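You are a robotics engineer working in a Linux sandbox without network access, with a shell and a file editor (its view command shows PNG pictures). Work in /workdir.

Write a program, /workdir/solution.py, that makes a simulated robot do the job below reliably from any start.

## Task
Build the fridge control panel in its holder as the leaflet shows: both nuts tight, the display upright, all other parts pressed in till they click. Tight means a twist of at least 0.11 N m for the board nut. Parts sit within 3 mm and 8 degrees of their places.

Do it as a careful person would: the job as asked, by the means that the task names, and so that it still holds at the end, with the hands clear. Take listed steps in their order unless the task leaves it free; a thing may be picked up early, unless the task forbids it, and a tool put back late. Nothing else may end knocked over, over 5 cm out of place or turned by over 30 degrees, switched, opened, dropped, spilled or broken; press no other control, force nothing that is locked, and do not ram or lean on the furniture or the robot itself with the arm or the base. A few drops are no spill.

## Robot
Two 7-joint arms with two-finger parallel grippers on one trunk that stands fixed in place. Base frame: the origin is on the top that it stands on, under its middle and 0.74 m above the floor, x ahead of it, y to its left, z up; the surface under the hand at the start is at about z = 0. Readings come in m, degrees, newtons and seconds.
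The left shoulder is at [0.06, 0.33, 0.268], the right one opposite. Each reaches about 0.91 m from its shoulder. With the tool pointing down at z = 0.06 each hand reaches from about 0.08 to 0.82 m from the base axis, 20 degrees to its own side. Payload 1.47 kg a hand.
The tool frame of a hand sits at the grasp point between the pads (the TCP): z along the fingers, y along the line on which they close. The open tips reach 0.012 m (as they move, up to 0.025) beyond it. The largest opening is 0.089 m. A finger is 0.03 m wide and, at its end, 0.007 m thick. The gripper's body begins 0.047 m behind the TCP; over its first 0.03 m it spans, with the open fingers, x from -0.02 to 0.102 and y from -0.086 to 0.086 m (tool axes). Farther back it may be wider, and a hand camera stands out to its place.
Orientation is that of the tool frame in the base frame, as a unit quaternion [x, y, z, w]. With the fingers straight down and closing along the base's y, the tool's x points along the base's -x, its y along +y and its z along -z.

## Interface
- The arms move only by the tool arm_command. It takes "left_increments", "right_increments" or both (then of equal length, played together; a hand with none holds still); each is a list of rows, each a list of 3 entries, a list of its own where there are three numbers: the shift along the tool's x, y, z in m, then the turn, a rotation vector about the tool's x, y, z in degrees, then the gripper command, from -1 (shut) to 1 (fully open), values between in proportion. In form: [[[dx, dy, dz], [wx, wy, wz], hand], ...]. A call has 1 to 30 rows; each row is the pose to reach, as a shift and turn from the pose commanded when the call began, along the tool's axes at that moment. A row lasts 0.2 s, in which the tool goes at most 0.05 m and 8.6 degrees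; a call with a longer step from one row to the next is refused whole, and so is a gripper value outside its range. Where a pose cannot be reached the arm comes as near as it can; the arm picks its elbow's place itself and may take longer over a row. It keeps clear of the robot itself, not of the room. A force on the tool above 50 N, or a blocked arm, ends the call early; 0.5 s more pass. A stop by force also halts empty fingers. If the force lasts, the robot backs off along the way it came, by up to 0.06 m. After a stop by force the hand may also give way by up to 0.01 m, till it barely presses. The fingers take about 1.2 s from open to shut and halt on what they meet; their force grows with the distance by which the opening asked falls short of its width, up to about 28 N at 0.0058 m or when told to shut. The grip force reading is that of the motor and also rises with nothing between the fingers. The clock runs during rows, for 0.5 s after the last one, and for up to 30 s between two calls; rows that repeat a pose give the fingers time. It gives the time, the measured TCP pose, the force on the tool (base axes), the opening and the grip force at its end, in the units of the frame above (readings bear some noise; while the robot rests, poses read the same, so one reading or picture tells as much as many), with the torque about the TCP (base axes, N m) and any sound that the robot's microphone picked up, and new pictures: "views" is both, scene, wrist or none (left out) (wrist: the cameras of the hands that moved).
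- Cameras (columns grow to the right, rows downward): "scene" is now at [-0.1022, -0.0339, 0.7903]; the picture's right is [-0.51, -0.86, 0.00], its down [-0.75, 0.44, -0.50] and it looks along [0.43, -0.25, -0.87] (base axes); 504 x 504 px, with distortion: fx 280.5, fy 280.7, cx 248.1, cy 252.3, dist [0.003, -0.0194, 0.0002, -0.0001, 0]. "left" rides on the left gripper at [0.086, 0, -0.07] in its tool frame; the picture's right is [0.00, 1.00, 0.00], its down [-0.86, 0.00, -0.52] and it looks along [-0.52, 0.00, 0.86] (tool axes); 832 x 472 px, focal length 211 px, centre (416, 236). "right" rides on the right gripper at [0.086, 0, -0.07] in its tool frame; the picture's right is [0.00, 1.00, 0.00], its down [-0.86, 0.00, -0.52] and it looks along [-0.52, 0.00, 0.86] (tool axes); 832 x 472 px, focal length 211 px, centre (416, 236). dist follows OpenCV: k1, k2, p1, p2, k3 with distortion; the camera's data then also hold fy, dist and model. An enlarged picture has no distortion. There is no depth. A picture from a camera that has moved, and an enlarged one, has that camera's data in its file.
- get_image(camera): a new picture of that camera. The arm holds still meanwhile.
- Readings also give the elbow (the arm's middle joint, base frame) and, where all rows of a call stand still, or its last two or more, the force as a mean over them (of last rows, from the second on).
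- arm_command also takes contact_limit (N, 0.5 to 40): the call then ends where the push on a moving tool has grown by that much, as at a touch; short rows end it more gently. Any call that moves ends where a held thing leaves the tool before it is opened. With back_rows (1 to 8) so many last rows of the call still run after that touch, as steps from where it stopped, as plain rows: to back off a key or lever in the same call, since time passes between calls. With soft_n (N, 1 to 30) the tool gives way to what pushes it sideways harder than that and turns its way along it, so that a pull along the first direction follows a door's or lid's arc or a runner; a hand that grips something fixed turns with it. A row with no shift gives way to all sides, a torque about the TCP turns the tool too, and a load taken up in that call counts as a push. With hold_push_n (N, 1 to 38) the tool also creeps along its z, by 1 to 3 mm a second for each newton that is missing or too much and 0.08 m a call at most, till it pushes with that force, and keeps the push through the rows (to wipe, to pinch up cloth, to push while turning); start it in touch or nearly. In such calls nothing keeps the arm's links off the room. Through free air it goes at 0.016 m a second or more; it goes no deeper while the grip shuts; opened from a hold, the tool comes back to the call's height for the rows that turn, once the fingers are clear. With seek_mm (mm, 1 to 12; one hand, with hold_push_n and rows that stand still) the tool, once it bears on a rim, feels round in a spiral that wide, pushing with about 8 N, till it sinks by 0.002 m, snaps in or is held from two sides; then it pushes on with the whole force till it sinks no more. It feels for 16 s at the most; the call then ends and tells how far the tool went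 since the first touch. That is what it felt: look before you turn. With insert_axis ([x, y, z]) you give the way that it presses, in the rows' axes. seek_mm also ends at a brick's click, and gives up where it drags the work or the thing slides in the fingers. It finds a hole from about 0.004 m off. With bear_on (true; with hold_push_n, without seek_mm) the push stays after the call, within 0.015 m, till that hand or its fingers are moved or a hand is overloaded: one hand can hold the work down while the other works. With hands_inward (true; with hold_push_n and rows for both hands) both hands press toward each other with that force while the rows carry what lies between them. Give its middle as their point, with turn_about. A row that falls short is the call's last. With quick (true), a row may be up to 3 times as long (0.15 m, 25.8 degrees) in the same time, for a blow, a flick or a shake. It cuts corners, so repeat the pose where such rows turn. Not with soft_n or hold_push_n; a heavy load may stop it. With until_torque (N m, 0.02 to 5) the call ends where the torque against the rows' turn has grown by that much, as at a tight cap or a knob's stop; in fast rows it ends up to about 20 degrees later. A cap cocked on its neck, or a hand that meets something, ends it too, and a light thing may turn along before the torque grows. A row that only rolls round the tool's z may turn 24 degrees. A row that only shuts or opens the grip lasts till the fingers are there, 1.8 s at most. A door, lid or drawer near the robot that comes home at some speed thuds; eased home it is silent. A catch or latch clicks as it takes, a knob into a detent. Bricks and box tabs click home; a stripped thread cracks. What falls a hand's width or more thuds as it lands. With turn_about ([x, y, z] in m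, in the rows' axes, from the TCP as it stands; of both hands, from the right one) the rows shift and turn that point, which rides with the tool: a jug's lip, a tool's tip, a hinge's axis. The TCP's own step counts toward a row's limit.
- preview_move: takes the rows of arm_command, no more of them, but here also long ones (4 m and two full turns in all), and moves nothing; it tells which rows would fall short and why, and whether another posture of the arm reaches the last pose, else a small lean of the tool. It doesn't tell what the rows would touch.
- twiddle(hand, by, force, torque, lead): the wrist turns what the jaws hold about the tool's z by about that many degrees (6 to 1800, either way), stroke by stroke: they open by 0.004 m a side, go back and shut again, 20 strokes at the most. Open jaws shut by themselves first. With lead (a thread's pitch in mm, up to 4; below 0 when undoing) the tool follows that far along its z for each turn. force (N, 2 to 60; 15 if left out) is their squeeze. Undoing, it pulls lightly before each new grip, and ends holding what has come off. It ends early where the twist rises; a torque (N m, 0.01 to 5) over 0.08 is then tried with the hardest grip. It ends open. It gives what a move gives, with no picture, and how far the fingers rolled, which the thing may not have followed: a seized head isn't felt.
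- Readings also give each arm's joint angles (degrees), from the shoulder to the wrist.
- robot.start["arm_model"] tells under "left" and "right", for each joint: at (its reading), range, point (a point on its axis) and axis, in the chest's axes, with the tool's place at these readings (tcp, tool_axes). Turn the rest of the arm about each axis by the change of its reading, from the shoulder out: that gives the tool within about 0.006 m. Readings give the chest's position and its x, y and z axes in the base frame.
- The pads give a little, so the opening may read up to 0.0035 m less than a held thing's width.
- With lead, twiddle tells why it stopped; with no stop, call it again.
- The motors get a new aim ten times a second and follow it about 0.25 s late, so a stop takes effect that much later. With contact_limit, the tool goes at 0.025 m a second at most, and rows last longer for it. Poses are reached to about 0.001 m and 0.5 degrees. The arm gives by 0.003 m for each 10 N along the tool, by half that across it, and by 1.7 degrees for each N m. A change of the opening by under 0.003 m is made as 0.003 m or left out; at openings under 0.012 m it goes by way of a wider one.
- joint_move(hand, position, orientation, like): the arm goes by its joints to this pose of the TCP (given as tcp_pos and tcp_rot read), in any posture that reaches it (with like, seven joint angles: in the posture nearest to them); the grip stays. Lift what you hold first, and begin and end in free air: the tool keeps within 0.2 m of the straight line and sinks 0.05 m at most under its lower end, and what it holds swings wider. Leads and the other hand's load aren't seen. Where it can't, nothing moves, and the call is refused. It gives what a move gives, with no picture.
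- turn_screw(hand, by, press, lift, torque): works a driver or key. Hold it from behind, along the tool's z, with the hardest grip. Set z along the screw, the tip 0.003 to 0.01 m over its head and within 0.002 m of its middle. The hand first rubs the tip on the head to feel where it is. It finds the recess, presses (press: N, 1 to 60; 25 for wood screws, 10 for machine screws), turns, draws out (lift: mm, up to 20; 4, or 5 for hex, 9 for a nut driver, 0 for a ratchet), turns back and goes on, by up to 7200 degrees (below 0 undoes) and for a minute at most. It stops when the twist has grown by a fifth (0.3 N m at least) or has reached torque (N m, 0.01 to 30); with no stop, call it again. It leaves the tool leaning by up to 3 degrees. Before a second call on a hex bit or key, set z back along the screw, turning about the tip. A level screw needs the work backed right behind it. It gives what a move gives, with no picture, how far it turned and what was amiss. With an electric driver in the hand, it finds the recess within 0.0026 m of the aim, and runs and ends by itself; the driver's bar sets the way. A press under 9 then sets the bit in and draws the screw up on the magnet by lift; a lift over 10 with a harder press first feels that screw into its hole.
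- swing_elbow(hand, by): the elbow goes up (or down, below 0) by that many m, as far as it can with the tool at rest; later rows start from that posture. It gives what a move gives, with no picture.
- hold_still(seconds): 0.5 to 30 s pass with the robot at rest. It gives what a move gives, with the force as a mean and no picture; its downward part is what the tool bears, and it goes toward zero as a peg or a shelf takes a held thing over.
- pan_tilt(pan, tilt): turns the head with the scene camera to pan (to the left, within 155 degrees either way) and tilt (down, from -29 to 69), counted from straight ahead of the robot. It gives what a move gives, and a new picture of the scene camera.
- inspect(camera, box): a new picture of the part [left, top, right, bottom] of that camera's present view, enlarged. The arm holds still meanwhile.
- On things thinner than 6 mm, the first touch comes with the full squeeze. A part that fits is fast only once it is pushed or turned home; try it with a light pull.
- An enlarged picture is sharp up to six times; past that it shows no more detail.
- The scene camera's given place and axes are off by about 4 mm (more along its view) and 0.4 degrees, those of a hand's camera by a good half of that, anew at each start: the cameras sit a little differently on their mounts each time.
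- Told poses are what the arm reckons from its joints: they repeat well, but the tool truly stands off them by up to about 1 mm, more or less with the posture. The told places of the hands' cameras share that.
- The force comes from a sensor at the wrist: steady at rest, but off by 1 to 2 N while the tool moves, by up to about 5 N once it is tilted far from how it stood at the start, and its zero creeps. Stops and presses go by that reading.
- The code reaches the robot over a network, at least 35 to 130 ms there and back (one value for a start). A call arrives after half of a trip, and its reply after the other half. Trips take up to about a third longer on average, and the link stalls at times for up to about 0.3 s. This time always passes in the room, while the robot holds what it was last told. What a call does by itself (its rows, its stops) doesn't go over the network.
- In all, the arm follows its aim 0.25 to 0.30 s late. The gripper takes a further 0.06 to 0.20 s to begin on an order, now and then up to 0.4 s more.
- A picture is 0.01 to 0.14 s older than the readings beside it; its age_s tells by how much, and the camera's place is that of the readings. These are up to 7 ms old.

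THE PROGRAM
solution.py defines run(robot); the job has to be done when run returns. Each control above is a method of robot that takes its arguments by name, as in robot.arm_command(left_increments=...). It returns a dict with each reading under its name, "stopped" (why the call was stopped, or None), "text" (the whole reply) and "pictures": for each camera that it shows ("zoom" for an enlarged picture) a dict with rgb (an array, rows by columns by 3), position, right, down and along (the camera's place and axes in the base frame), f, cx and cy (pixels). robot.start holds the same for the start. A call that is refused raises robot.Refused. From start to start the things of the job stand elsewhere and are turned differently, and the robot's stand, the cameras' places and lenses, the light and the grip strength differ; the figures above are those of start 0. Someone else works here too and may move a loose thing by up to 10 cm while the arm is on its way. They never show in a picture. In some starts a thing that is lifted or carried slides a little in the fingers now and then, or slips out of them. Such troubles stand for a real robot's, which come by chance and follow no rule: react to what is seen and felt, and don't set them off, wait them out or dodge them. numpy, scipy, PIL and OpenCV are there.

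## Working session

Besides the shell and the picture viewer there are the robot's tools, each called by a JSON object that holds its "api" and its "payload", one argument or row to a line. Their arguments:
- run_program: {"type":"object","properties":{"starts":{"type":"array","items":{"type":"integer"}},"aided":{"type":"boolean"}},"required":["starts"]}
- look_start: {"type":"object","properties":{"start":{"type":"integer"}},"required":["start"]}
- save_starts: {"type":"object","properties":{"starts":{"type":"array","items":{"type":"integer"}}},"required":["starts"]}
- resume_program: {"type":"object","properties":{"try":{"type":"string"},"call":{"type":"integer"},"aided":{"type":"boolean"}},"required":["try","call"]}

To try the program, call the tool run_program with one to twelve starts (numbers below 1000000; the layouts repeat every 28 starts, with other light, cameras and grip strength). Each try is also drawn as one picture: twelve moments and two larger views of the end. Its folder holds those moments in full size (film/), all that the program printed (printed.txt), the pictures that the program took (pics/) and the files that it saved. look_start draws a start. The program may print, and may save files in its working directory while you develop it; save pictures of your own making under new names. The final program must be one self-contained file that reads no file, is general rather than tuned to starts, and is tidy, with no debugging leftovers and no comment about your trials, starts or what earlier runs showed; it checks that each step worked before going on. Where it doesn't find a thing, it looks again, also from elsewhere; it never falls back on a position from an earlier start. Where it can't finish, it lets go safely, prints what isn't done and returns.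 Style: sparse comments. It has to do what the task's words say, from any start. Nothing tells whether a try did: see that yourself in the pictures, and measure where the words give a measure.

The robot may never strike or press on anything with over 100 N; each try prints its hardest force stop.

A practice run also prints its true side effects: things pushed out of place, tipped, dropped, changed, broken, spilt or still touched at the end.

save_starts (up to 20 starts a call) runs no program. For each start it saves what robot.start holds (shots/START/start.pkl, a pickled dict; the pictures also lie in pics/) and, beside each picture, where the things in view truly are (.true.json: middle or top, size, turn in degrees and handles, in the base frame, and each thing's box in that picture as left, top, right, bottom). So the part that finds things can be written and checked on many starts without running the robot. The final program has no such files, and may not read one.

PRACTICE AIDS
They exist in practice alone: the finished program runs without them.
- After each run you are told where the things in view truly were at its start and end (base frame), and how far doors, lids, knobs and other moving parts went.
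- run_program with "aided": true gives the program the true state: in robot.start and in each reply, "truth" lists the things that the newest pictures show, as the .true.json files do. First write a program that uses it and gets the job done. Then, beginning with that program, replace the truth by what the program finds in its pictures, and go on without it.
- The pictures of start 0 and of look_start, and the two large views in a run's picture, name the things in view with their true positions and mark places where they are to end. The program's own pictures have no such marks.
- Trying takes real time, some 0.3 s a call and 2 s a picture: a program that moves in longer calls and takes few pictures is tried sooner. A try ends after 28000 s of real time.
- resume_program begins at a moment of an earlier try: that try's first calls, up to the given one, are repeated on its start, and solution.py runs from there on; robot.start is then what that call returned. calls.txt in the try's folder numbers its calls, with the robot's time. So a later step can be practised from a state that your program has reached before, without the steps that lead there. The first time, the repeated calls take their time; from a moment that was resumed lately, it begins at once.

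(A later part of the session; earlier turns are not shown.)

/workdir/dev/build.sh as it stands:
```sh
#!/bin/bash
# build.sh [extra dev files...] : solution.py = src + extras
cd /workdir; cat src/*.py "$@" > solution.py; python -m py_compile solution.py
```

```bash
cd /workdir && cat src/50_handling.py
```

```text
# ---------------------------------------------------------------- taking things and putting them down

STANCES = [  # lean in degrees and sideways shift in mm; the plainest first
    [(0, 0)], [(25, 0), (-20, 0)], [(0, 11), (0, -11)], [(45, 0), (-35, 0)], [(53, 0), (61, 0)]]
TIPPING = (0, 58, 0)  # heading, lean and shift


def grasp(thing, grip, stance):
    """The tool's pose in the frame of a thing; if it leans, the edge of each pad slopes across the thing."""
    width, along, tip = np.array([grip.width, grip.along, grip.tip]) * MM
    heading, lean = np.radians([stance[0] + grip.heading, stance[1]])
    R, side = tool_down(heading) @ turn(EY * lean), -np.sign(lean)
    slope = np.tan(abs(lean))
    low = max(min(tip, 3 * MM), tip - min(8 * MM, 0.02 * slope), MM - thing.pose.p[2])
    behind = side * max((tip - low) / slope, 3.3 * MM) if lean else (stance[2] - 0.9 * bool(stance[2])) * MM
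    corner = (along + behind * np.cos(heading), behind * np.sin(heading), low)
    return Pose(corner - R @ ((0.9 + 15.8 * side) * abs(side) * MM, 0, tip_depth(width)), R)


def alike(a, b):
    """Whether two tool poses put the fingers in the same places."""
    return np.linalg.norm(a.p - b.p) < 0.012 and abs(a.R[:, 1] @ b.R[:, 1]) > 0.95 and a.R[:, 2] @ b.R[:, 2] > 0.98


@dataclass
class Way:
    """A way to take a thing: the postures above it and above its target, and the grasp after a turn that keeps its look."""
    first: np.ndarray
    last: np.ndarray
    label: Pose
    grasp: Pose


class Handler(Bench):
    def __init__(self, robot):
        super().__init__(robot)
        self.held = self.hold = self.origin = None
        self.hold_score = 0.0
        self.failed = []  # tool poses at which a grasp has failed

    @property
    def panel(self):
        return [thing for thing in self.things if thing.fitted]

    def ceiling(self, skip=None):
        """A height that clears all things on the bench."""
        blocks = [block for thing in self.known([skip or self.held]) for block in thing.blocks()]
        return max((block.pose.p[2] + np.abs(block.pose.R[2]) @ block.half for block in blocks), default=0) + 0.012

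    def rest_of(self, thing):
        """A list with the fuse's rest, if the thing lies in that or has just been taken from it."""
        source, rest = self.origin if thing is self.held else thing.pose, self.fuse_rest
        return [rest] if thing is self.fuse and rest.pose and np.linalg.norm(source.p - rest.pose(FUSE_IN_REST.p)) < 0.007 else []

    def grip_space(self, thing, foot):
        """The free space of the hand round a thing whose foot is at the given height."""
        return self.space(self.active, [thing] + self.rest_of(thing) + (self.panel if foot > 0.015 else []), thing.opening)

    def over(self, thing, tools, foot, near):
        """Postures above tool poses at which the thing's foot is at the given height, their cost and the poses' indices."""
        roll = 0.5 if thing.kind is NUT and foot > 0.02 else 0.0
        return self.grip_space(thing, foot).approaches(tools, max(self.ceiling(thing) - foot, 0.025), near, roll)

    def cramped(self, thing, tools):
        """How little room the open fingers have at tool poses."""
        fingers = hand_balls(thing.opening)[BODY:]
        balls = np.array([np.c_[tool(fingers[:, :3]), fingers[:, 3]] for tool in tools])
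        gaps = block_gaps(balls, [block for other in self.known([thing] + self.rest_of(thing)) for block in other.blocks()])
        gaps = np.minimum(gaps, np.maximum(self.clutter.gap(balls) - balls[..., 3], balls[..., 2] - 0.016))
        return np.clip(1 - gaps.min(1) / 0.008, 0, 1.5) ** 2

    def ways(self, thing, stances, targets):
        """Ways in which the active arm can take a thing and bring it to a target, else to a stage; the best first."""
        arm, kind = self.active, thing.kind
        grasps = [grasp(thing, thing.grip, stance) for stance in stances]
        labels = [Pose(R=turn(EZ * yaw)) for yaw in np.linspace(0, 2 * np.pi, kind.turns or 24, endpoint=False)]
        picks = [thing.pinched @ label @ each for each in grasps for label in labels]
        first, cost, i = self.over(thing, picks, thing.pose.p[2], arm.joints)
        if len(first) and targets is None:
            targets = self.handy_stages(thing)
        if not len(first) or not targets:
            return []
        last, end_cost, j = self.over(thing, [target @ each for each in grasps for target in targets], targets[0].p[2],
                                      first[cost.argmin()])
        space = self.space(arm)
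        cost = cost + self.cramped(thing, picks)[i] + 0.2 * space.distance(first, arm.joints)
        cost[np.array([any(alike(pick, tool) for tool in self.failed) for pick in picks])[i]] = np.inf
        cost = cost[:, None] + end_cost + 0.8 * space.distance(first[:, None], last)
        cost[(i // len(labels))[:, None] != j // len(targets)] = np.inf
        return [Way(first[a], last[cost[a].argmin()], labels[i[a] % len(labels)], grasps[i[a] // len(labels)])
                for a in np.argsort(cost.min(1, initial=np.inf)) if np.isfinite(cost[a]).any()]

    def stages(self, thing):
        """Poses in which a thing may be put down for a new grip."""
        if thing.kind.long or thing is self.held and self.rest_of(thing):
            return [self.origin]
        spots, yaws = (10, 12) if thing.kind.tipping else (3, 6)
        return [Pose.flat(*spot[:2], 2 * MM * (thing is self.fuse), yaw)
                for spot in self.free_spots(thing, spots) for yaw in np.arange(yaws) * 2 * np.pi / yaws]

    def handy_stages(self, thing):
        """The stages, for a fallen thing only those from which it can be tipped."""
        stages = self.stages(thing)
        if not thing.kind.tipping:
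            return stages
        tools = [stage @ grasp(thing, thing.kind.tipping, TIPPING) for stage in stages]
        _, cost, index = self.over(thing, tools, 0, self.active.joints)
        return [stages[i] for i in list(dict.fromkeys(index[np.argsort(cost)]))[:10]]

    def lose(self, thing, why='is not where it was seen'):
        if thing.strayed and not thing.kind.long:
            self.ghosts.append((thing.kind.screen(2), thing.pose))
        self.last_seen[thing], thing.pose = thing.pose, None
        raise Trouble(f'the {thing.kind.name} {why}')

    def sight(self, thing):
        """Measures a loose thing from above."""
        kind, before = thing.kind, thing.pose
        view = self.close_view(self.active, before(kind.corners(0.02)), [thing, self.fuse_rest])
        guesses = [before] + ([] if kind.long else lies(kind, before)[1:])
        _, pose, fit = best_fit([view], [(kind, guess) for guess in guesses], 5 * MM)
        if fit.score < 0.52:
            self.lose(thing)
        turned = wrap(pose.yaw - before.yaw, 2 * np.pi / max(kind.turns, 1))
        thing.pose = Pose(pose.p, turn(EZ * (before.yaw + turned - pose.yaw)) @ pose.R)
        if np.linalg.norm(pose.p - before.p) > 0.012 or abs(turned) > 0.3:
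            raise Trouble(f'the {kind.name} has moved')

    def holding(self):
        return self.held is not None and -4.5 * MM < self.active.opening - self.held.width < 3 * MM

    def check_hold(self):
        self.held.pose = self.active.tool @ self.hold
        if not self.holding():
            raise Trouble(f'the {self.held.kind.name} is not in the fingers')

    def take(self, thing, way):
        """Picks up the thing that the hand is above."""
        arm, kind = self.active, thing.kind
        self.sight(thing)
        goal = thing.pinched @ way.label @ way.grasp
        if self.grip_space(thing, thing.pose.p[2]).hand_clearance(goal.p[None], goal.R[None]) < -MM:
            raise Trouble(f'the {kind.name} needs another grip')
        self.failed.append(goal)
        back = retreat(goal.p, goal.R)
        arm.settle(goal.shifted(back * 0.018))
        unloaded, on_panel = arm.load, thing.pose.p[2] > 0.015
        short = arm.sink(0.018, 0.003, 5, back)
        if short > (2.5 if on_panel else 1.5) * MM:
            raise Trouble(f'the fingers do not get round the {kind.name}')
        arm.set_grip(0)
        self.held, self.hold_score, self.origin = thing, 0.0, thing.pinched @ way.label
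        self.hold = goal.shifted(back * short).inv() @ self.origin
        if not self.holding():
            self.release()
            self.lose(thing)
        self.failed.pop()
        lift = max(self.ceiling() - thing.pose.p[2], 0.025)
        arm.shift(back * lift, 0.01)
        if on_panel and arm.load - unloaded > 1.4 + 0.9 * kind.long:
            arm.sink(lift, 0.002, 5, back)
            self.release()
            raise Stuck(f'the {kind.name} holds on to the panel')
        self.check_hold()

    def bring(self, targets, near):
        """Carries the held thing to above one of the targets, and returns that one."""
        arm, thing = self.active, self.held
        if not targets:
            raise Trouble(f'there is no room for the {thing.kind.name}')
        postures, cost, index = self.over(thing, [target @ self.hold.inv() for target in targets], targets[0].p[2], near)
        half = np.array(thing.kind.size[:2]) * MM / 2 + 3 * MM
        load = Block.between((*-half, 0), (*half, max(thing.kind.height, 0.02)), self.hold).balls(0.01)
        space = self.space(arm, [thing], load=load, air=0.004)
        order = np.argsort(cost + space.distance(postures, near))
        return targets[index[order[self.travel(arm, space, postures[order], self.check_hold)]]]

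    def release(self, opening=None):
        self.active.set_grip(opening or self.held.opening)
        self.held = None

    def rise(self):
        arm = self.active
        lowest = self.held.pose.p[2] if self.held else arm.tool.p[2] - 0.032
        if lowest < self.ceiling() - 2 * MM:
            arm.shift(retreat(arm.tool.p, arm.tool.R) * (self.ceiling() - lowest), 0.01)

    def set_down(self, target):
        arm, thing = self.active, self.held
        with contextlib.suppress(Trouble):
            arm.settle((target @ self.hold.inv()).shifted(EZ * 0.01))
        arm.sink(0.026, 0.0015, 3)
        self.check_hold()
        self.release()
        self.rise()

    def put_down(self, near):
        thing = self.held
        target = self.bring(self.handy_stages(thing), near)
        self.set_down(target)
        thing.pose = target.shifted(-EZ * target.p[2] * (target is not self.origin))

    def options(self, thing):
        """Arms, grips and stances for a thing, the handiest first, and whether each serves without a new grip."""
        kind = thing.kind
        options = [(self.right, kind.tipping, [TIPPING], True)] if kind.tipping and thing.pose.p[2] < 0.015 else []
        for (arm, spare), stances, grip in itertools.product(((self.right, 13), (self.right, 6), (self.left, 13)), STANCES, kind.grips):
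            plain = arm is self.right and stances is STANCES[0] and not kind.tipping
            direct = kind.long or not grip.heading and (stances[0][0] > 0 if kind is FUSE else plain)
            options.append((arm, replace(grip, spare=spare), [(heading, *stance) for heading in (0, 180) for stance in stances], direct))
        return sorted(options, key=lambda option: (option[1].levels, kind is FUSE and not option[3]))

    def approach(self, thing, targets, before):
        """Takes a hand to above a thing; returns the way to take it, and whether that suits the targets."""
        for arm, thing.grip, stances, direct in self.options(thing):
            self.use(arm)
            ways = self.ways(thing, stances, targets if direct else None)
            if ways:
                with contextlib.suppress(NoWay):
                    before(ways[0])
                    arm.set_grip(thing.opening)
                    return ways[self.travel(arm, self.space(arm, air=0.005), [way.first for way in ways])], direct
        self.failed.clear()
        self.lose(thing, 'is out of reach')

    def fetch(self, thing, targets, before=lambda way: None):
        """Takes a thing in a grip that suits its targets, if need be by way of a free spot, and brings it above one."""
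        for _ in range(2):
            way, direct = self.approach(thing, targets, before)
            self.take(thing, way)
            if direct:
                return self.bring(targets, way.last)
            self.put_down(way.last)
        raise Trouble(f'the {thing.kind.name} is hard to get at')

    def tip_over(self, thing):
        """Gives a fallen thing a quarter turn: from upside down onto its side, or from there upright."""
        forms, turned = FORMS[thing.kind.name], quarter_turns(thing.kind, 1)
        target = self.fetch(thing, [(stage @ turned).shifted(EZ * 0.012) for stage in self.stages(thing)])
        self.set_down(target)
        stand = target @ turned.inv()
        thing.kind = forms[forms.index(thing.kind) - 1]
        thing.pose = Pose.flat(*stand.p[:2], 0, stand.yaw + np.pi / 2 * (thing.kind is forms[0]))

    def stand_up(self, thing, upside_down, examined):
        """Sets a thing upright; upside_down tells that it may be so, though it does not look it."""
        if upside_down and thing.kind.name in FORMS:
            thing.kind = FORMS[thing.kind.name][2]
        for _ in range(5):
            if not examined and not self.examine(thing, thing.pose):
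                self.lose(thing)
            if not thing.kind.tipping:
                return
            self.tip_over(thing)
            examined = False
        raise Trouble(f'the {thing.kind.name} does not stay upright')

    def recover(self):
        """Leaves the hand empty and above the things."""
        arm, thing = self.active, self.held
        if thing:
            thing.pose = arm.tool @ self.hold
        if self.holding():
            self.rise()
            self.put_down(arm.joints)
            return
        if thing:
            self.last_seen[thing], thing.pose = thing.pose, None
            self.release()
        self.rise()
```

```bash
cd /workdir && cat src/60_job.py; cat dev/spy.py dev/logwrap.py
```

```text
# ---------------------------------------------------------------- the job

NUT_WIDTH, NUT_OPENING = 0.02, 0.0255
PITCH = 0.8 * MM
SWEEP = 36  # degrees; a wider stroke would take the fingers into the parts on the board
TWIST = 0.18  # N m


@dataclass
class Seat:
    """Where a part belongs on its base, in mm: the place along it and the height of the part's foot when home.

    proud: how much higher it stands when merely put in. rim: how much higher it stands if it has missed.
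    pin: the shape of a pin that it goes onto, and the height of that shape.
    """
    base: Thing
    along: float
    height: float
    proud: float
    rim: float
    pin: tuple = None

    @property
    def pose(self):
        return self.base.pose @ Pose((self.along * MM, 0, self.height * MM))


class Builder(Handler):
    def __init__(self, robot):
        super().__init__(robot)
        self.seats = {self.board: Seat(self.holder, 0, 26, 0, 9),
                      self.nuts[0]: Seat(self.board, STUDS[1], 2.5, 5.5, 10, (STUD, 2)),
                      self.nuts[1]: Seat(self.board, STUDS[0], 2.5, 5.5, 10, (STUD, 2)),
                      self.fuse: Seat(self.board, -98, 9, 4, 8),
                      self.buzzer: Seat(self.board, -32, 3, 2, 5),
                      self.relay: Seat(self.board, -62, 3, 2, 5),
                      self.display: Seat(self.board, 12, 3, 2, 5),
                      self.cover: Seat(self.holder, 0, 18, 1, 5.3),
                      **{cap: Seat(self.cover, along, 28, 1, 6, (STEM, 34)) for cap, along in zip(self.caps, KEYS)}}

    def heard(self, sound):
        return sum(sound in each for each in self.link.sounds)

    def measure_plate(self, way):
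        """A long part hides its seat, so the empty hand looks at that first, from where it will be with the part."""
        arm, plate = self.active, self.holder.pose
        arm.set_grip(FULL_OPENING)
        self.travel(arm, self.space(arm, air=0.005), [way.last])
        arm.settle(arm.tool.shifted(plate.R[:, 0] * 0.035 * np.sign(plate.R[:, 0] @ arm.tool.R[:, 0]) + EZ * 0.015))
        shape = NUT_PAIR if self.board.fitted else PLATE
        view = self.close_view(arm, plate(HOLDER.corners()), self.panel)
        pose, fit = fit_pose([view], shape, plate, LEVEL, (0.003, 0.003, 0.001, 0.01),
                             [(4 * MM, 0.7 * MM)] * 2 + [(0, 1), (0.015, 0.005)])
        if fit.score > 0.5:
            self.holder.pose = Pose.flat(*pose.p[:2], 0, pose.yaw)
        elif not (self.cover if self.board.fitted else self.board).strayed:
            raise Trouble('the back plate is not in sight')

    def measure_hold(self, view):
        """Finds the held thing in a view and returns its pose."""
        kind, pose = self.held.kind, view.tool @ self.hold
        if kind.long:
            swivel = 0.08 * self.held.grip.levels
            search = [(8 * MM, MM), (0, 1), (4 * MM, 2 * MM), (0, 1), (0.06, 0.008), (swivel, 0.008)]
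            pose, fit = fit_pose([view], kind.shape, pose, FREE, (0.004, 0.001, 0.002, 0.01, 0.03, 0.01 + swivel), search,
                                 Pose.flat(*pose.p, pose.yaw), reach=np.array([2, 1.2, 0.7, 0.5]) * MM)
        else:
            pose, fit = fit_pose([view], kind.shape, pose, FLAT, (0.003, 0.0005, 0.01 if kind.turns else 1e-6),
                                 [(5 * MM, 0.5 * MM), (0, 1), (0, 1)], Pose.flat(*pose.p, pose.yaw))
        if fit.score < 0.35:
            raise Trouble(f'the {kind.name} has slid in the fingers')
        hold = view.tool.inv() @ pose
        if fit.score > self.hold_score - 0.1 or np.linalg.norm(hold.p - self.hold.p) > 1.5 * MM:
            self.hold, self.hold_score = hold, fit.score
        return view.tool @ self.hold

    def aim(self, seat, pin):
        """Looks at the held part and its seat; returns the tool pose that brings it home, and the pin's offset."""
        thing, base = self.held, seat.base
        self.check_hold()
        points = np.vstack([seat.pose(thing.kind.corners(0.025)), thing.pose(thing.kind.corners(0.005))])
        view = self.close_view(self.active, points, [thing, base, self.holder])
        view = view.behind([(thing.kind.shape, self.measure_hold(view))])
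        if not thing.kind.long:
            pose, fit = fit_pose([view], base.kind.shape, base.pose, FLAT, (0.003, 0.003, 0.005), [(3 * MM, 0.6 * MM)] * 2 + [(0, 1)])
            if fit.score < 0.35:
                raise Trouble(f'the place of the {thing.kind.name} is not in sight')
            base.pose = pose
        if seat.pin and pin is None:
            expected = base.pose @ Pose((seat.along * MM, 0, seat.pin[1] * MM))
            pose, fit = fit_pose([view], seat.pin[0], expected, (0, 1), (0.001, 0.001), [(1.6 * MM, 0.4 * MM)] * 2,
                                 reach=(0.7 * MM, 0.5 * MM))
            pin = (pose.p - expected.p) * (fit.score > 0.5)
        pin = np.zeros(3) if pin is None else pin
        return seat.pose.shifted(pin) @ self.hold.inv(), pin

    def lower(self, seat):
        """Puts the held part into its seat, where it is left in the grip."""
        arm, thing = self.active, self.held
        hover = (max(seat.rim, 13 * thing.kind.long) + 4) * MM
        goal, pin = self.aim(seat, None)
        for shift in ((0, 0), (0, 0), (1, 0), (-1, 0), (0, 1), (0, -1)):
            arm.settle(goal.shifted(EZ * hover))
            goal, pin = self.aim(seat, pin)
            arm.settle(goal.shifted(EZ * hover + seat.pose.R @ (*shift, 0) * MM))
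            above = arm.sink(hover + MM, 0.001, 3) - MM
            self.check_hold()
            if above < (seat.proud + seat.rim) / 2 * MM:
                return
            arm.shift(EZ * (hover - above), 0.004)
        raise Misfit(f'the {thing.kind.name} does not go into its place')

    def push(self, forces):
        """Pushes harder and harder; tells whether something clicked home."""
        arm, before = self.active, self.heard('snap')
        start = arm.tool.p
        for force in forces:
            arm.rest(6, hold_push_n=force)
            if self.heard('snap') > before:
                break
            if np.linalg.norm((arm.tool.p - start)[:2]) > 5 * MM:
                break
        arm.shift(EZ * (force * 0.3 - 0.5) * MM)
        return self.heard('snap') > before

    def touch(self, thing, seat):
        """Puts the shut fingers on a part in its seat; returns by how much it stands above its home."""
        arm = self.active
        self.rise()
        arm.set_grip(0)
        top = seat.pose((-0.03 * thing.kind.long, 0, thing.kind.height + tip_depth(0)))
        headings = seat.pose.yaw + np.array([0, np.pi]) + np.pi / 2 * (thing is self.fuse)
        tools = [Pose(top, tool_down(heading)) for heading in headings]
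        space = self.space(arm, self.panel + [thing])
        postures, cost, index = space.approaches(tools, self.ceiling() - top[2] + 0.032, arm.joints)
        order = np.argsort(cost + space.distance(postures, arm.joints))
        tool = tools[index[order[self.travel(arm, self.space(arm), postures[order])]]]
        hover = (seat.rim + 3) * MM
        arm.settle(tool.shifted(EZ * hover))
        return arm.sink(hover + 2 * MM, 0.001, 2) - 2 * MM

    def stroke(self, end, pace, torque):
        """Takes a new grip of a nut and turns it up to a tool pose; tells whether the twist rose by torque before that."""
        arm, down = self.active, EZ * MM
        back, forth = (np.r_[np.arange(step, SWEEP, step), SWEEP, SWEEP] for step in (18, pace))
        arm.command([(0 * EZ, 0 * EZ, NUT_OPENING), *((-down, -EZ * angle, NUT_OPENING) for angle in back), (-down, -EZ * SWEEP, 0)])
        if arm.opening < NUT_WIDTH - 4.5 * MM:
            raise Trouble('the nut has come off its stud')
        stopped = arm.command([(down, EZ * angle, 0) for angle in forth], until_torque=torque)['stopped']
        if stopped:
            arm.set_grip(NUT_OPENING)
            arm.settle(end)
        return bool(stopped)

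    def tighten(self, end, free):
        """Turns a nut, briskly for the first free degrees, till it has borne the twist twice; tells whether it has."""
        stops = 0
        for turned in range(0, free + 1200, SWEEP):
            pace, torque = (2, TWIST) if stops else (18 if turned < free else 6, 0.1)
            stops = stops + 1 if self.stroke(end, pace, torque) else 0
            if stops == 3:
                break
        self.active.set_grip(NUT_OPENING)
        return stops == 3

    def screw(self, nut, seat):
        """Runs a nut that sits on its stud down and tightens it."""
        arm = self.active
        arm.move(arm.tool @ Pose(R=turn(EZ * np.radians(SWEEP / 2))))
        end = arm.tool.shifted(EZ * (seat.pose.p[2] + 4.5 * MM + tip_depth(NUT_WIDTH) - arm.tool.p[2]))
        self.release(NUT_OPENING)
        above = seat.proud * MM
        for _ in range(3):
            arm.settle(end)
            tight = self.tighten(end, int(max(above - 1.4 * MM, 0) / PITCH * 360))
            above = self.touch(nut, seat)
            if tight and above < 1.8 * MM:
                return
            if not tight and above > (seat.proud - 1) * MM:
                nut.pose = seat.pose.shifted(EZ * above)
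                raise Misfit('the nut does not take the thread')
            self.rise()
            arm.set_grip(NUT_OPENING)
            arm.settle(end.shifted(EZ * 0.02))
        raise GiveUp('a nut does not get tight')

    def press(self, thing, seat):
        """Presses a part home with the finger tips."""
        above = self.touch(thing, seat)
        if above > (seat.proud + seat.rim + 2) / 2 * MM:
            thing.pose = seat.pose.shifted(EZ * min(above, seat.rim * MM))
            raise Trouble(f'the {thing.kind.name} sits askew')
        if not self.push((12, 20, 28, 37)):
            thing.pose = seat.pose.shifted(EZ * seat.proud * MM)
            raise Misfit(f'the {thing.kind.name} does not click')

    def confirm(self, thing, seat):
        """Checks in a picture that a part is in its seat."""
        self.rise()
        kind = thing.kind
        view = self.close_view(self.active, seat.pose(kind.corners(0.02)), [thing, seat.base, self.holder])
        pose, fit = refine([view], kind, seat.pose, 3 * MM)
        if fit.score < 0.35 or np.linalg.norm(pose.p - seat.pose.p) > 4.5 * MM or pose.tilt > 0.03:
            thing.pose = pose
            raise Trouble(f'the {kind.name} does not sit in its place')
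        thing.pose = Pose.flat(*pose.p[:2], seat.pose.p[2], pose.yaw)

    def fell_home(self, thing):
        """Whether a long part that was lost above its seat has dropped into it."""
        seat, kind, last = self.seats[thing], thing.kind, self.last_seen.get(thing)
        if not kind.long or last is None or np.linalg.norm((last.p - seat.pose.p)[:2]) > 0.03:
            return False
        view = self.close_view(self.active, seat.pose(kind.corners(0.02)), [thing, self.holder])
        pose, fit = refine([view], kind, seat.pose, 3 * MM)
        return fit.score > 0.55 and np.linalg.norm(pose.p - seat.pose.p) < 3.5 * MM and pose.tilt < 0.02

    def insert(self, thing):
        """Brings a part into its seat and lets go of it; tells whether it is fast."""
        seat, kind = self.seats[thing], thing.kind
        self.fetch(thing, [seat.pose], self.measure_plate if kind.long else lambda way: None)
        self.lower(seat)
        if kind is NUT:
            self.screw(thing, seat)
            return True
        clicked = kind not in (BOARD, FUSE) and self.push((9, 16))
        self.release(thing.width + min(thing.grip.spare, 8) * MM)
        return clicked

    def fit(self, thing, upside_down):
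        seat, lost, fast = self.seats[thing], not thing.pose, False
        try:
            if not (lost and self.fell_home(thing)):
                if lost:
                    self.search(thing)
                if thing.strayed and not thing.kind.long:
                    self.stand_up(thing, upside_down, lost)
                fast = self.insert(thing)
        except Stuck:
            fast = self.touch(thing, seat) < MM
        thing.pose = seat.pose
        if not fast and thing is not self.board:
            self.press(thing, seat)
        self.confirm(thing, seat)
        thing.fitted = True

    def install(self, thing):
        """Fits a part, and starts again from wherever it is if that goes wrong."""
        upside_down, self.ghosts = False, []
        for _ in range(14):
            try:
                self.recover()
                return self.fit(thing, upside_down)
            except Trouble as trouble:
                print(f'Trying again: {trouble}.')
                upside_down = isinstance(trouble, Misfit)
        raise GiveUp(f'the {thing.kind.name} could not be fitted')

    def build(self):
        self.prepare()
        for thing in self.seats:
            self.install(thing)

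    def withdraw(self):
        """Lets go safely and takes the hand clear."""
        arm = self.active
        try:
            self.recover()
            self.park(arm)
        except Trouble:
            if self.holding():
                arm.sink(max(self.held.pose.p[2], 0) + 0.005, 0.003, 2)
                self.release()
                arm.shift(EZ * 0.05)


def run(robot):
    builder = Builder(robot)
    try:
        builder.build()
        print('The panel is built.')
    except (GiveUp, Trouble) as reason:
        left = ', '.join(thing.kind.name for thing in builder.seats if not thing.fitted)
        print(f'Stopped, because {reason}. Not fitted: {left}.')
    builder.withdraw()


# ---- dev trace
import sys as _sys, time as _time
np.set_printoptions(precision=1,suppress=True,linewidth=200)
_TR=open('trace.txt','w'); _S={'b':None,'truth':[],'n':0,'t':0}
_NAMES={'holder':'panel back plate','board':'circuit board','cover':'panel cover','display':'number display','nut':'board nut','orange cap':'orange key cap','blue cap':'blue key cap','green cap':'green key cap'}
def _say(*a): print(f"{_S['n']:4d} t{_S['t']:.0f}",*a,file=_TR,flush=True)
def _truth(kind,pose):
    ts=[t for t in _S['truth'] if t['name']==_NAMES.get(kind.name,kind.name)]
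    if not ts: return ''
    c=pose((0,0,.013 if kind is BOARD else kind.height/2)); t=min(ts,key=lambda t:np.linalg.norm(c-t['centre']))
    ey=wrap(np.degrees(pose.yaw)-t['yaw'],360/kind.turns) if kind.turns and 'yaw' in t else 0
    return f" TRUE err{(c-t['centre'])*1e3} yaw{ey:.1f} tilt{t.get('tilt')} z{t.get('foot_top_z')}"
_call=Link.call
def _c(s,name,**k):
    _S['n']+=1
    if _S['n']>_S.get('calls',1400) or _S['t']>_S.get('secs',2600): raise SystemError('dev budget')
    try: r=_call(s,name,**k)
    except Refusal as e: _say('REFUSED',str(e)[:300]); raise
    _S['t']=r.get('time',_S['t'])
    if r.get('truth'): _S['truth']=r['truth']
    if r.get('stopped') and 'as was asked' not in r['stopped'] and 'torque grew' not in r['stopped']: _say('STOP',name,r['stopped'][:200])
    if r.get('heard'): _say('HEARD',r['heard'])
    for l in r.get('text','').split('\n'):
        if any(w in l for w in ('leant','fell short','falls short','bumped','touched','slid','slip')): _say('TEXT',l[:200])
    return r
Link.call=_c
_fp=fit_pose
def fit_pose(views,shape,pose,*a,**k):
    p,f=_fp(views,shape,pose,*a,**k); who=_sys._getframe(1).f_code.co_name
    if who in ('measure_plate','measure_hold','aim'):
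        kind=[q for q in (BOARD,COVER,FUSE,DISPLAY,RELAY,BUZZER,NUT,*CAPS) if q.shape is shape]; d=pose.step_to(p)
        _say('  fit',who,kind[0].name if kind else 'pin/plate',f's{f.score:.2f} n{f.count} d{d[:3]@Pose.flat(0,0,0,pose.yaw).R*1e3} r{np.degrees(d[3:]@Pose.flat(0,0,0,pose.yaw).R)}',_truth(kind[0],p) if kind else '')
    return p,f
def _wrap(cls,name,show):
    f=getattr(cls,name)
    def g(s,*a,**k):
        try: r=f(s,*a,**k)
        except Exception as e:
            if not getattr(e,'_said',0): e._said=1; _say('RAISE',name,type(e).__name__,e)
            raise
        if show: _say(name,show(s,r,*a))
        return r
    setattr(cls,name,g)
_bf=best_fit
def _form(k): return ('','/lying','/inverted')[FORMS[k.name].index(k)] if k.name in FORMS else ''
def best_fit(views,guesses,slack):
    kind,p,f=_bf(views,guesses,slack); who=_sys._getframe(1).f_code.co_name
    if who not in('find','find_near'): _say('  best',who,kind.name+_form(kind),f's{f.score:.2f} m{f.share(MARK):.2f} n{f.count} d{(p.p-guesses[0][1].p)*1e3} tilt{np.degrees(p.tilt):.1f}',_truth(kind,p))
    return kind,p,f
_rf=refine
def refine(views,kind,pose,slack):
    p,f=_rf(views,kind,pose,slack)
    if _sys._getframe(1).f_code.co_name in('confirm','fell_home'): _say('  refine',kind.name,f's{f.score:.2f} n{f.count} d{(p.p-pose.p)*1e3} tilt{np.degrees(p.tilt):.1f}',_truth(kind,p))
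    return p,f
_wrap(Bench,'survey',lambda s,r:' '.join(f"{t.kind.name}{t.pose.p*1e3 if t.pose else None}" for t in s.things)+f' wall{s.wall:.3f} leaflet{s.leaflet.p*1e3}')
_wrap(Bench,'search',lambda s,r,t,*a:f'{t.kind.name}{_form(t.kind)} {t.pose.p*1e3}'+_truth(t.kind,t.pose))
_wrap(Handler,'take',lambda s,r,t,*a:f'== {t.kind.name} {s.active.side} g{t.grip.along},{t.grip.heading},{t.grip.spare} o{s.active.opening*1e3:.1f} lean{180-np.degrees(s.active.tool.tilt):.0f} q{np.degrees(s.active.joints).round()}')
_wrap(Handler,'put_down',lambda s,r,*a:'')
_wrap(Handler,'recover',None)
_wrap(Builder,'touch',lambda s,r,*a:f'{r*1e3:.1f}')
_wrap(Builder,'push',lambda s,r,*a:f"{r} {a}")
_wrap(Builder,'screw',lambda s,r,*a:f"{r}")
_wrap(Builder,'fit',None)
_ex=Bench.examine; _EX=[]
def _examine(s,t,near,radius=.04):
    import pickle
    known=[(i,FORMS[o.kind.name].index(o.kind) if o.kind.name in FORMS else 0,o.pose and (o.pose.p,o.pose.R),o.fitted,o.strayed) for i,o in enumerate(s.things)]
    t0=_time.process_time(); r=_ex(s,t,near,radius); _EX.append((_S['n'],s.things.index(t),(near.p,near.R),radius,known)); pickle.dump(_EX,open('ex.pkl','wb'))
    _say('examine',radius,f'{_time.process_time()-t0:.0f}s',f'{t.kind.name}{_form(t.kind)} {t.pose.p*1e3}'+_truth(t.kind,t.pose) if r else 'NO'+_truth(t.kind,near)); return r
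Bench.examine=_examine
def print(*a,file=None,flush=None,_p=print):
    _p(*a,file=file or (_TR if 'again' in str(a[0]) else None),flush=True)
_wrap(Builder,'fell_home',lambda s,r,t:r)
_wrap(Handler,'tip_over',lambda s,r,t:_form(t.kind))
_wrap(Builder,'build',None)
_wrap(Arm,'sink',lambda s,r,*a:f"{r*1e3:.1f} of {a[0]*1e3:.0f} F{s.reading('contact_force')}")
_st=Builder.stroke
def _stroke(s,end,pace,torque,*a):
    sweep=SWEEP; r=_st(s,end,pace,torque,*a); b=_S.get('turn',0); _S['turn']=b+sweep; m=s.active.reading('moment')[2]; z=''
    if _S['truth'] and (r or pace<5 or b//1000!=(b+sweep)//1000):
        s.active.look(s.active.tool(NUT.corners(.02))); z=min((t for t in _S['truth'] if t['name']=='board nut'),key=lambda t:np.linalg.norm(s.active.tool.p-t['centre']),default={}); z=(z.get('foot_top_z'),z.get('tilt'),z.get('yaw'))
    if r or pace<5 or z: _say('stroke',pace,torque,r,'sum',_S['turn'],'Mz',m,z)
    return r
Builder.stroke=_stroke
_sc=Builder.screw
def _screw(s,*a): _S['turn']=0; return _sc(s,*a)
Builder.screw=_screw
class Logged:
    def __init__(s,robot):
        s._r=robot; s.start=robot.start; s.Refused=robot.Refused; s.log=[('start',{},s._strip(robot.start))]
    def _strip(s,r):
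        o={k:v for k,v in r.items() if k!='pictures'}
        o['pictures']={c:{a:b for a,b in p.items() if a!='rgb'} for c,p in (r.get('pictures') or {}).items()}
        return o
    def __getattr__(s,n):
        f=getattr(s._r,n)
        def g(**kw):
            try: r=f(**kw)
            except s.Refused as e:
                s.log.append((n,kw,{'refused':str(e)})); raise
            s.log.append((n,kw,s._strip(r))); return r
        return g
_run=run
def run(robot):
    import pickle
    L=Logged(robot)
    try: _run(L)
    finally: pickle.dump(L.log,open('log.pkl','wb'))
```

```bash
cd /workdir && bash dev/build.sh dev/spy.py dev/logwrap.py
```

```text
(no output)
```

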